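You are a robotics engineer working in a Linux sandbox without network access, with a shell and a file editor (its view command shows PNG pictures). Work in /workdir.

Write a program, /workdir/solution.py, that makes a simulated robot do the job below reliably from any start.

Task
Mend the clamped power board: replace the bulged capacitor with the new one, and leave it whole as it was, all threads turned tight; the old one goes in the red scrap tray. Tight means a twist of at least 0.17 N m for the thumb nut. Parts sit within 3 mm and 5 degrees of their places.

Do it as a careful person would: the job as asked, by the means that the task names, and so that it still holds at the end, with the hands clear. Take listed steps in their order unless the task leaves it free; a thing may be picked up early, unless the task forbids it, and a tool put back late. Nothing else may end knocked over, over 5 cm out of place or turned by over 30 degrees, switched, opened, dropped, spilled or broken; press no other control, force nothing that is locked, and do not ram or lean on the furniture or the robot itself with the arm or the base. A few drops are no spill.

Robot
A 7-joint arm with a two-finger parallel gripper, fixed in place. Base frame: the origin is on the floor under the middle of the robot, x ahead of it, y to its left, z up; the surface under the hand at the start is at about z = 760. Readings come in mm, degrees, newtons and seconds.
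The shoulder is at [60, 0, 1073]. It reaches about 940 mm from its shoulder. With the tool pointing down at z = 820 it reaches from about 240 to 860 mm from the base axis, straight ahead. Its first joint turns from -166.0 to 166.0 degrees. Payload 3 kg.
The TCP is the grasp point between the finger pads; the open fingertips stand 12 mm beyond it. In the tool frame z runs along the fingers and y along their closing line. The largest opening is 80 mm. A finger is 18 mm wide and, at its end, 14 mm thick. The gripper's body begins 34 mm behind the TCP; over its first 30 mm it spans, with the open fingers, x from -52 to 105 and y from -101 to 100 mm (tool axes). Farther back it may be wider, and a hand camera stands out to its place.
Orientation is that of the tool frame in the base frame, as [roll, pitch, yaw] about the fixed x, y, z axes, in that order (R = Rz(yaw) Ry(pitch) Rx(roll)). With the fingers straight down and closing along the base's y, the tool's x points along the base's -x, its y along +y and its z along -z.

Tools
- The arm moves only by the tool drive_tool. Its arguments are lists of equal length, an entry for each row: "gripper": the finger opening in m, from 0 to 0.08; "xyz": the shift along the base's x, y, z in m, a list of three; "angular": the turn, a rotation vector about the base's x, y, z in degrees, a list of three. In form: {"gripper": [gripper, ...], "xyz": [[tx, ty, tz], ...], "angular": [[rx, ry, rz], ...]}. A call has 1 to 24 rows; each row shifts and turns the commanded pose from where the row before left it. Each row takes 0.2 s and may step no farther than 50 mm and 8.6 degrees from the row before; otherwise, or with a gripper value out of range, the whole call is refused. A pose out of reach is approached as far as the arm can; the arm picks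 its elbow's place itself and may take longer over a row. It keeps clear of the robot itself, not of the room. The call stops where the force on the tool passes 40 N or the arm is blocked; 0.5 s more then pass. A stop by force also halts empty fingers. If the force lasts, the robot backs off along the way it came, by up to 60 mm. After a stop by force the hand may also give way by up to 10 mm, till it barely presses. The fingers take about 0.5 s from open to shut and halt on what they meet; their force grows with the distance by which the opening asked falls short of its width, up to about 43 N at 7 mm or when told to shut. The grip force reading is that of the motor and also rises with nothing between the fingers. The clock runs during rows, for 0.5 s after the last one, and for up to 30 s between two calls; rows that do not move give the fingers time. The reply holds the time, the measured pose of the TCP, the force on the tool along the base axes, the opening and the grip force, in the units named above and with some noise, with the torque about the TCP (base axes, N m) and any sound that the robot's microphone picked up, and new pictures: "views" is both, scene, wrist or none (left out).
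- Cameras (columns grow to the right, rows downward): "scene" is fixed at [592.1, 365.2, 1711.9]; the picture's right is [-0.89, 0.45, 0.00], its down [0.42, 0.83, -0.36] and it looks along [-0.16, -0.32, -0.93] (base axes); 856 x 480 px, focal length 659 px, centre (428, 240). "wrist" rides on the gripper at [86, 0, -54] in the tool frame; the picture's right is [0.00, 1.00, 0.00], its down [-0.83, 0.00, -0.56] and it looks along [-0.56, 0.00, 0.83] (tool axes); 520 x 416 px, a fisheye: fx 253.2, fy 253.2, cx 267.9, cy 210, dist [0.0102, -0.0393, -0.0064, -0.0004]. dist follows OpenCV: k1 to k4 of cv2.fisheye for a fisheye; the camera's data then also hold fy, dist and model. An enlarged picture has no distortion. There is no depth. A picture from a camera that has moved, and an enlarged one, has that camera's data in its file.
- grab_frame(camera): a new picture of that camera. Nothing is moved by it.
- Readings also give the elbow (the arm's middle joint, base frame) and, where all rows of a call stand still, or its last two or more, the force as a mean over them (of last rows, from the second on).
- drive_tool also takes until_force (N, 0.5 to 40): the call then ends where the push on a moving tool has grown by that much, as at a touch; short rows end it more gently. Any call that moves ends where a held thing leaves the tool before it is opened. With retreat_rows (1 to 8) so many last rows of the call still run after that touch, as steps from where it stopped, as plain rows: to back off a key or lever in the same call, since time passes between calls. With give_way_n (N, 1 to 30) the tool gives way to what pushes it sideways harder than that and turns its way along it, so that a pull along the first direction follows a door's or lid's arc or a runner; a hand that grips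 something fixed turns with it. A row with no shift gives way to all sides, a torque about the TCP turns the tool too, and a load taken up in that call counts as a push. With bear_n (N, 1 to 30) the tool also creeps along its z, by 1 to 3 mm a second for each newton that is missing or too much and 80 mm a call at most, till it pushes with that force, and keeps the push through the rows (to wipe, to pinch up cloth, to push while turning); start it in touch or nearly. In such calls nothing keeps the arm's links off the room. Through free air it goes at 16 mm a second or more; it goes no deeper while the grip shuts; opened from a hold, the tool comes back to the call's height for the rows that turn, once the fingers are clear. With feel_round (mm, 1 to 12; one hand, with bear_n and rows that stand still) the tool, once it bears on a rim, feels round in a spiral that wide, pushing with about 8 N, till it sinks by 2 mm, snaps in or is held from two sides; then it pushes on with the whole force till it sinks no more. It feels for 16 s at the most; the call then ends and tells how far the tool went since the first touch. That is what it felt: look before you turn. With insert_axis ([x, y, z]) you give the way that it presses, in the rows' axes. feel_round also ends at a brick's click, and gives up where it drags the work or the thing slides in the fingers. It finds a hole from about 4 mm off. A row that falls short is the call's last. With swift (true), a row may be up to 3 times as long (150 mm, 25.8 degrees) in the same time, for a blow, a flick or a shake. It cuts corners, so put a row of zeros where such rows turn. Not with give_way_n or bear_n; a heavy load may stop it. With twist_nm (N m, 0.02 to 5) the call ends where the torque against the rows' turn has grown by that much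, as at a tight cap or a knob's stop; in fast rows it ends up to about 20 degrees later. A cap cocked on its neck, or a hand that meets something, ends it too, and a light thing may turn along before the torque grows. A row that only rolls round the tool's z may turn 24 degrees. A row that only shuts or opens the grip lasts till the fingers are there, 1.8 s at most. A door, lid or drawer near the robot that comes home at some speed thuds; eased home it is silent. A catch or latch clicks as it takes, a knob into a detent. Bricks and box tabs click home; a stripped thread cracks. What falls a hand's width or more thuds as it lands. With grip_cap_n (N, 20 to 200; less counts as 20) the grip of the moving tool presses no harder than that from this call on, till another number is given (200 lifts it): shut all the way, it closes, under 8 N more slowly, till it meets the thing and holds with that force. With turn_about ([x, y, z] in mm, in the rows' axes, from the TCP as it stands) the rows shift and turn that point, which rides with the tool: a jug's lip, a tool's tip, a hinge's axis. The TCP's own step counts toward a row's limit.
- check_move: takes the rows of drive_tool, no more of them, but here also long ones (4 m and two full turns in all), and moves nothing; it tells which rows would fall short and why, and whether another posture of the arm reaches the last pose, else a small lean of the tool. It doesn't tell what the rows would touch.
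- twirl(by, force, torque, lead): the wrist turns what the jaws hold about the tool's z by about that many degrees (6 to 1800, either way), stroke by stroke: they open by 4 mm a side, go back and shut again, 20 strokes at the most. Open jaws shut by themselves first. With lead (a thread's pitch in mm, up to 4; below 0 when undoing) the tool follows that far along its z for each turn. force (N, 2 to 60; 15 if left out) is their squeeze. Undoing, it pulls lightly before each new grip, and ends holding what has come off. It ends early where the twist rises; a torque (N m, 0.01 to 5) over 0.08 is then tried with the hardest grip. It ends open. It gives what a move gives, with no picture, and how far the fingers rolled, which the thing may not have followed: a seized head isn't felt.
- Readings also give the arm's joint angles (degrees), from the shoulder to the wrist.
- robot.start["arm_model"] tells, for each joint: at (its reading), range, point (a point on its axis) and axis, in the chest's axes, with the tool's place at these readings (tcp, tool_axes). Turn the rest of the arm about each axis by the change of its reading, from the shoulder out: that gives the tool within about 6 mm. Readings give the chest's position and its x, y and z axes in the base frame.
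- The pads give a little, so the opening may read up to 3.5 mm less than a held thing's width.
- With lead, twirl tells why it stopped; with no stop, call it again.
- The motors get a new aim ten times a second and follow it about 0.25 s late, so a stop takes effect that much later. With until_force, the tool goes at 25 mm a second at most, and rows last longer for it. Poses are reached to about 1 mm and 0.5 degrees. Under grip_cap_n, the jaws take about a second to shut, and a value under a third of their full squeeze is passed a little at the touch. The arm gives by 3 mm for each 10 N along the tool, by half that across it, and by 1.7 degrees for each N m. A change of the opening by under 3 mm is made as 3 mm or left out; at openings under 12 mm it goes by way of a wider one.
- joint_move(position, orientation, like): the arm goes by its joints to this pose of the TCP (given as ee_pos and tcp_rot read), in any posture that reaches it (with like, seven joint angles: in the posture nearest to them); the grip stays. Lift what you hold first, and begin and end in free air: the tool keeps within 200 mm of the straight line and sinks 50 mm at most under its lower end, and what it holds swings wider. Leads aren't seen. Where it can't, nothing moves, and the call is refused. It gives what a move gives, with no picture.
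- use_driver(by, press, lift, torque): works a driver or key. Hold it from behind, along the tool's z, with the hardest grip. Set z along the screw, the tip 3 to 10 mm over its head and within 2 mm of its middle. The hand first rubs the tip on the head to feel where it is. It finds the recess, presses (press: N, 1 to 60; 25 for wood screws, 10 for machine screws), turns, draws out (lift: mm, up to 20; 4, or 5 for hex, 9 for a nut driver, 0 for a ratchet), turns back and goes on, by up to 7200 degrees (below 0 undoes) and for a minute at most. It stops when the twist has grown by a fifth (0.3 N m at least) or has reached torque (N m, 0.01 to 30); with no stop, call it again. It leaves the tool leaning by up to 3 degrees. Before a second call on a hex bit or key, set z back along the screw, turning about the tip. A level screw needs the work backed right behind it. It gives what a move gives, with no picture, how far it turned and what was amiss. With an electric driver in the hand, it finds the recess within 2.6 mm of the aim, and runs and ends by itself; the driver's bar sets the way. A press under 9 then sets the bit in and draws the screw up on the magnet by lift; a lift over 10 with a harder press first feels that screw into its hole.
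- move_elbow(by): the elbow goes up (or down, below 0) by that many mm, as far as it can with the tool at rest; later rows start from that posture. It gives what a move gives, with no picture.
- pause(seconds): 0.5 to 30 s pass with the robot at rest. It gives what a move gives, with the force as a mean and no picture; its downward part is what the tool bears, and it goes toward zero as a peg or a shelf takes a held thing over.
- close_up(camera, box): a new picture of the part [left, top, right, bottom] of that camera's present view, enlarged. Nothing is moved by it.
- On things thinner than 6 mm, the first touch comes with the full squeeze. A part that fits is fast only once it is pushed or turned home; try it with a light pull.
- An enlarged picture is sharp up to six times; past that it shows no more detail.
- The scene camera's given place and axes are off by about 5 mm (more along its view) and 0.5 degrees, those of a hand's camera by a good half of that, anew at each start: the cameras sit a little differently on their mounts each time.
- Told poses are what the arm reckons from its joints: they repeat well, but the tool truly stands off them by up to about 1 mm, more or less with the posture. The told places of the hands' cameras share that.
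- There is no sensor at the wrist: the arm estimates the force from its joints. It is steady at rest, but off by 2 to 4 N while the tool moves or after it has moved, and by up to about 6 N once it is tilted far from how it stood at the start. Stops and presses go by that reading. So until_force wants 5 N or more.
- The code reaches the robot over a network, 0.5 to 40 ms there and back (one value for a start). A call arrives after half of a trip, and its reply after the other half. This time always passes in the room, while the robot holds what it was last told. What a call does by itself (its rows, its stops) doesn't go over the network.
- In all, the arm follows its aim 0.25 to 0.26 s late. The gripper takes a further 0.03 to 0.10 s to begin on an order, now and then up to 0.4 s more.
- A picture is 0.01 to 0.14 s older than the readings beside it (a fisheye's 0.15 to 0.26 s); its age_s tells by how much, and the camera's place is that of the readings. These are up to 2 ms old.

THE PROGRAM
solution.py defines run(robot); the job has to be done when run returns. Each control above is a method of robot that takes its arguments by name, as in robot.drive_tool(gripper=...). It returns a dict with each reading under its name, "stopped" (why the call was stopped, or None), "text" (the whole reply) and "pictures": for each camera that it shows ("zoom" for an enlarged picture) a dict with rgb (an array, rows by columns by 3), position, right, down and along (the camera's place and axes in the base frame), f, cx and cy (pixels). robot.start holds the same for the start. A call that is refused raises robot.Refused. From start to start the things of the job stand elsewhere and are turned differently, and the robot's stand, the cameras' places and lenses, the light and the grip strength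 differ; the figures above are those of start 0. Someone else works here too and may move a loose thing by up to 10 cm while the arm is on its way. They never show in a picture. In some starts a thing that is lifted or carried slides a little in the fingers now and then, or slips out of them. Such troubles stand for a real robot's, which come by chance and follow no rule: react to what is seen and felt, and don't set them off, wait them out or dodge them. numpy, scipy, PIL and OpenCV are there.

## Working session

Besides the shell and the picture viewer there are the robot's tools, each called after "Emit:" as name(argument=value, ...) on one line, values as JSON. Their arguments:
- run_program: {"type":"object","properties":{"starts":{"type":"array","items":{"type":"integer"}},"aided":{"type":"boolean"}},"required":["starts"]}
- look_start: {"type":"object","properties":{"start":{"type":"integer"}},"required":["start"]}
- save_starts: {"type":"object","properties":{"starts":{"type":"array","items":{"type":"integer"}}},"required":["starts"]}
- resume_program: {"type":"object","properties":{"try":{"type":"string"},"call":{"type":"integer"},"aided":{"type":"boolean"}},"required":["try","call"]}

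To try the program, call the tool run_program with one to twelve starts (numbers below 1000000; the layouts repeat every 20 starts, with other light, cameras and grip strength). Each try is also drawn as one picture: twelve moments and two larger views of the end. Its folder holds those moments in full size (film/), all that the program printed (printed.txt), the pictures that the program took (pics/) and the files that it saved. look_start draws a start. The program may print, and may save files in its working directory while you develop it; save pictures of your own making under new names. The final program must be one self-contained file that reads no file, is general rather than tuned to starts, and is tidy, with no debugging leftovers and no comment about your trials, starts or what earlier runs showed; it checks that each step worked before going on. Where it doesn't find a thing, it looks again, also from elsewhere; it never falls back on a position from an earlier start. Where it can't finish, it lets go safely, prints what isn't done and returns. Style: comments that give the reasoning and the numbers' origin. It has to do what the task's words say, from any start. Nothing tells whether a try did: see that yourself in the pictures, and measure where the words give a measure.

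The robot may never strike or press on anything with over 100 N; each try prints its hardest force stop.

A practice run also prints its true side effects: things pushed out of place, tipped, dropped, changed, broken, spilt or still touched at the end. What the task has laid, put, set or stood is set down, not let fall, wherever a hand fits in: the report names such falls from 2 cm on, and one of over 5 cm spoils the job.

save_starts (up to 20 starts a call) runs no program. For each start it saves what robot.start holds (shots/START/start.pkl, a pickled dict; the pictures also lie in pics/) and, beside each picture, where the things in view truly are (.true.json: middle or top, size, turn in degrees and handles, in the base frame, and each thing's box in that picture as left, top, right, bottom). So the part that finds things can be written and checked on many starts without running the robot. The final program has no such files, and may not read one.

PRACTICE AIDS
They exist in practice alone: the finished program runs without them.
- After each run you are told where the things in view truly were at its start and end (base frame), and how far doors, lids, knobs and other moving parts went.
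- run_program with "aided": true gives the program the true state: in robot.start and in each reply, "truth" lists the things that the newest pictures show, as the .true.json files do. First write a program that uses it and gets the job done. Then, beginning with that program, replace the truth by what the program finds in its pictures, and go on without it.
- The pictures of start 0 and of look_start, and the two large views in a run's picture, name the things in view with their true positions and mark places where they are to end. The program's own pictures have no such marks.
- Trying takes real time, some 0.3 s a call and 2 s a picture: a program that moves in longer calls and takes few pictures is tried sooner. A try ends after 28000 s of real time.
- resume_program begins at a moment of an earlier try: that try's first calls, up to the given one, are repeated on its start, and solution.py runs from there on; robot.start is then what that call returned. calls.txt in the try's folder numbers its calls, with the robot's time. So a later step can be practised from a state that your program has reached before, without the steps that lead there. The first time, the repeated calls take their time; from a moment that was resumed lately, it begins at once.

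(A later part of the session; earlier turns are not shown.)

```bash
cd /workdir; ls; ls dev runs; cat dev/lib0.py; cat dev/e10.py; cat dev/ortho.py dev/meas.py dev/tile.py
```

```text
dev
pics
runs
shots
solution.py
start0
dev:
e1.py
e10.py
e2.py
e3.py
e4.py
e5.py
e6.py
e7.py
e8.py
e9.py
lib0.py
m0.png
m1.png
m2.png
m3.png
meas.py
mont.py
ortho.py
t.png
tab.py
tile.py

runs:
002_start0
003_start0
004_start0
005_start0
006_start0
007_start0
008_start0
009_start0
010_start0
011_start0
012_start0
013_start21
013_start22
013_start23
013_start24
013_start25
013_start27
013_start29
013_start30
013_start33
013_start34
013_start37
013_start38
import numpy as np, cv2, pickle
from scipy.spatial.transform import Rotation as Rot

def tool_R(psi, tilt=0.0):
    """Fingers down; psi = heading of tool x in base."""
    return Rot.from_euler('z',psi,degrees=True).as_matrix() @ Rot.from_euler('y',tilt,degrees=True).as_matrix() @ np.diag([1.,-1.,-1.])

class Arm:
    def __init__(s, robot):
        s.r=robot; s.last=robot.start; s.grip=robot.start['width']/1000; s.n=0
        s.grip=min(0.08,s.grip); s.sync()
    @property
    def p(s): return np.array(s.last['ee_pos'],float)
    @property
    def R(s): return Rot.from_euler('xyz',s.last['tcp_rot'],degrees=True).as_matrix()
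    def note(s,r,tag=''):
        if 'ee_pos' in r: s.last=r
        print(tag,'t',r.get('time'),r.get('ee_pos'),r.get('tcp_rot'),'F',r.get('wrist_force'),'T',r.get('torque'),'w',r.get('width'),r.get('gripper_force'),'q7',r.get('joint angles',[0])[-1],'|',(r.get('stopped') or '')[:70])
        ex=[l for l in r['text'].split('\n') if l.split(':')[0] not in ('time','ee_pos','tcp_rot','wrist_force','torque','width','gripper_force','joint angles','elbow','chest position','chest axes','mean force',"joints allow a turn about the tool's z of")]
        ex=[e for e in ex if not e.startswith('stopped')]
        if ex: print('    >>',ex)
        return r
    def sync(s): s.cp=s.p.copy(); s.cR=s.R.copy()
    def go(s,p=None,R=None,grip=None,step=40,astep=8,rows=1,hold=0,**kw):
        p=s.cp if p is None else np.array(p,float)
        R=s.cR if R is None else R
        if grip is not None: s.grip=grip/1000
        d=p-s.cp; rv=Rot.from_matrix(R@s.cR.T).as_rotvec(degrees=True)
        n=max(rows,int(np.ceil(max(np.linalg.norm(d)/step,np.linalg.norm(rv)/astep))))
        L=[(d/n/1000,rv/n)]*n+[(np.zeros(3),np.zeros(3))]*hold
        s.cp,s.cR=p,R
        while L:
            c,L=L[:24],L[24:]
            r=s.r.drive_tool(gripper=[s.grip]*len(c),xyz=[list(map(float,a)) for a,b in c],angular=[list(map(float,b)) for a,b in c],views='none',**kw)
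            s.note(r,'go')
            if r['stopped']: s.sync(); break
        if 'bear_n' in kw or 'give_way_n' in kw: s.sync()
        return r
    def dz(s,z,**kw): return s.go(s.cp+[0,0,z],**kw)
    def twirl(s,**kw):
        r=s.note(s.r.twirl(**kw),'twirl'); s.sync()
        s.grip=r['width']/1000 if r['gripper_force']<3 else 0.0
        return r
    def tr(s,*names):
        r=s.r.grab_frame(camera='scene'); r2=s.r.grab_frame(camera='wrist')
        seen=[]
        for t in r.get('truth',[])+r2.get('truth',[]):
            if any(n in t['name'] for n in names):
                k=(t['name'],t.get('centre'),t.get('yaw'),t.get('tilt'),t.get('foot_top_z'))
                if k not in seen: seen.append(k); print('    TRUTH',*k)
    def shot(s,name,cam='wrist',box=None):
        r=s.r.grab_frame(camera=cam) if box is None else s.r.close_up(camera=cam,box=[int(b) for b in box])
        pic=list(r['pictures'].values())[0]
        cv2.imwrite(name+'.png',pic['rgb'][:,:,::-1])
        pickle.dump(dict(pic=pic,p=s.p,R=s.R),open(name+'.pkl','wb'))
        return pic
    def zoom(s,name,P,half=40,cam='wrist',ref=None):
        ref=ref or s.shot(name+'_full',cam)
        u=project(ref,P)
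        return s.shot(name,cam,[u[0]-half*1.25,u[1]-half,u[0]+half*1.25,u[1]+half])

def project(pic,P):
    d=np.asarray(P,float)-pic['position']
    x,y,z=d@pic['right'],d@pic['down'],d@pic['along']
    if pic.get('model')=='fisheye':
        r=np.hypot(x,y); t=np.arctan2(r,z); k=pic['dist']
        td=t*(1+k[0]*t**2+k[1]*t**4+k[2]*t**6+k[3]*t**8)
        sc=td/np.maximum(r,1e-9)
        return np.stack([pic['cx']+pic['f']*x*sc,pic['cy']+pic.get('fy',pic['f'])*y*sc],-1)
    return np.stack([pic['cx']+pic['f']*x/z,pic['cy']+pic['f']*y/z],-1)
import json
def run(robot):
    np.set_printoptions(suppress=True)
    a=Arm(robot)
    T=robot.start['truth']
    g=lambda n:[t for t in T if t['name']==n]
    bar=g('hold-down bar')[0]; c=np.array(bar['centre']); th=bar['yaw']
    B=Rot.from_euler('z',th,degrees=True).as_matrix()
    W=lambda x,y,z: np.array([c[0],c[1],0])+B@[x,y,z]
    json.dump(T,open('truth.json','w'))
    new=np.array(g('new capacitor')[0]['centre']); ny=g('new capacitor')[0]['yaw']
    ref=robot.start['pictures']['wrist']
    def Z(name,P,half):
        cam=dict(ref); R0=Rot.from_euler('xyz',robot.start['tcp_rot'],degrees=True).as_matrix(); M=a.R@R0.T
        cam['position']=a.p+M@(ref['position']-robot.start['ee_pos'])
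        for k in ('right','down','along'): cam[k]=M@ref[k]
        u=project(cam,P); a.shot(name,box=[u[0]-half,u[1]-half,u[0]+half,u[1]+half])
    a.go(W(0,-30,1060),tool_R(th-90))
    a.go(W(0,0,930),hold=1); a.shot('over')
    a.go(W(0,0,880),hold=1); Z('caps',W(0,0,808),125)
    for i,x in enumerate((94,-94)):
        for j,(h,z) in enumerate(((-90,880),(0,880),(90,900),(-180,880)) if i==0 else ((-180,870),(-90,920),(0,880))):
            if (i,j)==(0,2): continue
            if (i,j)==(0,3): a.go(W(x,0,z),tool_R(th-90))
            a.go(W(x,0,z),tool_R(th+h),hold=1); Z(f'nut{i}{j}',W(x,0,843),48)
    a.go(W(0,0,900),tool_R(th-90))
    a.go([new[0],new[1],900],hold=1); a.shot('over2'); a.tr('new cap','holder','tray')
    a.go([new[0],new[1],850],hold=1); Z('new0',new+[0,0,5],50)
    a.go([new[0],new[1],850],tool_R(th-20),hold=1); Z('new1',new+[0,0,5],50)
    a.go(grip=0,hold=2); a.tr('new cap','holder','tray')
import sys; sys.path.insert(0,'dev')
from lib0 import *
import json
def truth(i):
    t={}
    for c in ('scene','wrist'):
        for th in json.load(open(f'shots/{i}/pics/000_{c}.true.json'))['things']: t[(th['name'],tuple(th.get('centre',th.get('top'))))]=th
    return list(t.values())
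if __name__=='__main__':
    out=[]
    for i in (3,13):
        s=pickle.load(open(f'shots/{i}/start.pkl','rb')); pic=s['pictures']['scene']
        bar=[t for t in truth(i) if t['name']=='hold-down bar'][0]
        B=Rot.from_euler('z',bar['yaw'],degrees=True).as_matrix(); c=np.array(bar['centre'])*[1,1,0]
        xs=np.arange(-350,500,0.6); ys=np.arange(250,-200,-0.6)
        X,Y=np.meshgrid(xs,ys); P=np.stack([X,Y,np.full_like(X,760)],-1)@B.T+c
        uv=project(pic,P).astype(np.float32)
        im=cv2.remap(pic['rgb'][:,:,::-1],uv[...,0],uv[...,1],cv2.INTER_CUBIC)
        for x in range(-300,500,50):
            u=int((x+350)/0.6); cv2.line(im,(u,0),(u,8),(0,255,0)); cv2.putText(im,str(x),(u-10,20),0,0.4,(0,255,0))
            for y in range(-150,250,50): cv2.drawMarker(im,(u,int((250-y)/0.6)),(0,255,0),0,7)
        for y in range(-150,250,50): cv2.putText(im,str(y),(2,int((250-y)/0.6)),0,0.4,(0,255,0))
        out.append(im)
    cv2.imwrite('dev/t.png',np.vstack(out))
import sys; sys.path.insert(0,'dev')
from lib0 import *
def ray(pic,uv):
    d=pic['along']+pic['right']*(uv[0]-pic['cx'])/pic['f']+pic['down']*(uv[1]-pic['cy'])/pic['f']
    return d/np.linalg.norm(d)
def at(pic,uv,z):
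    d=ray(pic,uv); return pic['position']+d*(z-pic['position'][2])/d[2]
def tri(obs):
    A=np.zeros((3,3));b=np.zeros(3)
    for pic,uv in obs:
        d=ray(pic,uv); M=np.eye(3)-np.outer(d,d); A+=M; b+=M@pic['position']
    return np.linalg.solve(A,b)
L=lambda n:pickle.load(open(n+'.pkl','rb'))['pic']
if __name__=='__main__':
    B=Rot.from_euler('z',-45,degrees=True).as_matrix(); c=np.array([551.7,98.9,0])
    tb=lambda P:np.round(B.T@(P-c),1)
    s=L('runs/006_start0/socket'); o=L('runs/006_start0/oldheld'); k=520/480
    S=[(203.5,246.5),(300.5,247.5),(251,292.5)]; O=[(237.5,148.5),(237.5,124.5),(255,137)]
    for a,b in zip(S,O):
        P=tri([(s,np.array(a)*k),(o,np.array(b)*k)]); print(tb(P),tb(at(s,np.array(a)*k,790)))
    for a in [(114,238),(391,240),(252,128),(252,349)]: print(tb(at(s,np.array(a)*k,790)))
    for n in ['socket','oldheld','bar0','stud2']:
        p=L('runs/006_start0/'+n); print(n,p['f'],p['cx'],p['cy'],p['rgb'].shape)
import sys, cv2, numpy as np
out=sys.argv[1]; cols=int(sys.argv[2]); w=int(sys.argv[3]); fs=sys.argv[4:]
ims=[]
for f in fs:
    im=cv2.imread(f); 
    s=w/im.shape[1]; im=cv2.resize(im,None,fx=s,fy=s,interpolation=cv2.INTER_AREA if s<1 else cv2.INTER_CUBIC)
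    cv2.putText(im,'/'.join(f.split('/')[-2:])[-34:],(4,14),0,0.45,(0,255,255),1)
    ims.append(im)
h=max(i.shape[0] for i in ims)
ims=[cv2.copyMakeBorder(i,0,h-i.shape[0],0,max(0,w-i.shape[1]),0)[:,:w] for i in ims]
while len(ims)%cols: ims.append(np.zeros_like(ims[0]))
cv2.imwrite(out,np.vstack([np.hstack(ims[j:j+cols]) for j in range(0,len(ims),cols)]))
```

```bash
cd /workdir; ls runs/013_start21; cat runs/013_start21/truth.json | head -120; ls shots/40 shots/40/*; cat shots/40/pics/*.true.json | head -150
```

```text
calls.txt
caps.pkl
caps.png
film
film.png
new0.pkl
new0.png
new1.pkl
new1.png
nut00.pkl
nut00.png
nut01.pkl
nut01.png
nut03.pkl
nut03.png
nut10.pkl
nut10.png
nut11.pkl
nut11.png
nut12.pkl
nut12.png
over.pkl
over.png
over2.pkl
over2.png
pics
printed.txt
solution.py
truth.json
[{"name": "hold-down bar", "centre": [220.0, 410.0, 830.0], "size": [212.0, 13.0, 8.0], "yaw": 0.0, "tilt": 0, "foot_top_z": [826.0, 834.0]}, {"name": "new capacitor", "centre": [476.0, 485.0, 785.0], "size": [25.0, 25.0, 41.0], "yaw": 16.0, "tilt": 0, "foot_top_z": [765.0, 806.0]}, {"name": "thumb nut", "centre": [126.0, 410.0, 841.0], "size": [24.0, 24.0, 14.0], "yaw": 0.0, "tilt": 0, "foot_top_z": [834.0, 848.0]}, {"name": "thumb nut", "centre": [314.0, 410.0, 841.0], "size": [24.0, 24.0, 14.0], "yaw": 0.0, "tilt": 0, "foot_top_z": [834.0, 848.0]}, {"name": "bulged capacitor", "centre": [220.0, 410.0, 806.0], "size": [25.0, 25.0, 41.0], "yaw": 0.0, "tilt": 0, "foot_top_z": [785.0, 826.0]}, {"name": "scrap", "top": [-5.0, 430.0, 764.0], "size": [104.0, 134.0], "yaw": 0.0}, {"name": "capacitor holder", "centre": [476.0, 485.0, 768.0], "size": [60.0, 60.0, 16.0], "yaw": 16.0, "tilt": 0, "foot_top_z": [760.0, 776.0]}, {"name": "small parts cabinet", "centre": [110.0, 655.0, 884.0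], "size": [340.0, 150.0, 248.0], "yaw": 180.0, "tilt": 0, "foot_top_z": [760.0, 1008.0]}]shots/40/start.pkl

shots/40:
pics
start.pkl

shots/40/pics:
000_scene.json
000_scene.png
000_scene.true.json
000_wrist.json
000_wrist.png
000_wrist.true.json
{"time_s": 0.0, "things": [{"name": "hold-down bar", "centre": [552.0, 99.0, 830.0], "size": [212.0, 13.0, 8.0], "yaw": -45.0, "tilt": 0, "foot_top_z": [826.0, 834.0], "box": [306, 302, 459, 328]}, {"name": "new capacitor", "centre": [749.0, 28.0, 785.0], "size": [25.0, 25.0, 41.0], "yaw": -72.0, "tilt": 0, "foot_top_z": [765.0, 806.0], "box": [228, 357, 252, 380]}, {"name": "thumb nut", "centre": [485.0, 165.0, 841.0], "size": [24.0, 24.0, 14.0], "yaw": -45.0, "tilt": 0, "foot_top_z": [834.0, 848.0], "box": [441, 309, 460, 330]}, {"name": "thumb nut", "centre": [618.0, 33.0, 841.0], "size": [24.0, 24.0, 14.0], "yaw": -45.0, "tilt": 0, "foot_top_z": [834.0, 848.0], "box": [304, 294, 323, 314]}, {"name": "bulged capacitor", "centre": [552.0, 99.0, 806.0], "size": [25.0, 25.0, 41.0], "yaw": -45.0, "tilt": 0, "foot_top_z": [785.0, 826.0], "box": [374, 307, 393, 331]}, {"name": "scrap", "top": [407.0, 272.0, 764.0], "size": [104.0, 134.0], "yaw": -45.0}, {"name": "capacitor holder", "centre": [749.0, 28.0, 768.0], "size": [60.0, 60.0, 16.0], "yaw": -72.0, "tilt": 0, "foot_top_z": [760.0, 776.0], "box": [213, 342, 275, 402]}]}{"time_s": 0.0, "things": [{"name": "hold-down bar", "centre": [552.0, 99.0, 830.0], "size": [212.0, 13.0, 8.0], "yaw": -45.0, "tilt": 0, "foot_top_z": [826.0, 834.0], "box": [320, 75, 452, 193]}, {"name": "new capacitor", "centre": [749.0, 28.0, 785.0], "size": [25.0, 25.0, 41.0], "yaw": -72.0, "tilt": 0, "foot_top_z": [765.0, 806.0], "box": [308, 229, 326, 250]}, {"name": "thumb nut", "centre": [485.0, 165.0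, 841.0], "size": [24.0, 24.0, 14.0], "yaw": -45.0, "tilt": 0, "foot_top_z": [834.0, 848.0], "box": [428, 92, 452, 118]}, {"name": "thumb nut", "centre": [618.0, 33.0, 841.0], "size": [24.0, 24.0, 14.0], "yaw": -45.0, "tilt": 0, "foot_top_z": [834.0, 848.0], "box": [328, 179, 347, 201]}, {"name": "bulged capacitor", "centre": [552.0, 99.0, 806.0], "size": [25.0, 25.0, 41.0], "yaw": -45.0, "tilt": 0, "foot_top_z": [785.0, 826.0], "box": [369, 125, 392, 146]}, {"name": "scrap", "top": [407.0, 272.0, 764.0], "size": [104.0, 134.0], "yaw": -45.0}, {"name": "capacitor holder", "centre": [749.0, 28.0, 768.0], "size": [60.0, 60.0, 16.0], "yaw": -72.0, "tilt": 0, "foot_top_z": [760.0, 776.0], "box": [295, 213, 335, 249]}]}
```

```bash
cd /workdir; python dev/tile.py dev/t.png 3 620 $(for i in 40 41 42 43 44 45 46 47 48 49 50 51; do echo shots/$i/pics/000_scene.png; done); python dev/tile.py dev/m0.png 4 480 runs/013_start*/over.png; python dev/tile.py dev/m1.png 4 480 runs/013_start*/caps.png; python dev/tile.py dev/m2.png 6 320 runs/013_start{21,22,23,24,25,27}/nut*.png;  python dev/tile.py dev/m3.png 6 320 runs/013_start*/new[01].png
```

```text
(no output)
```

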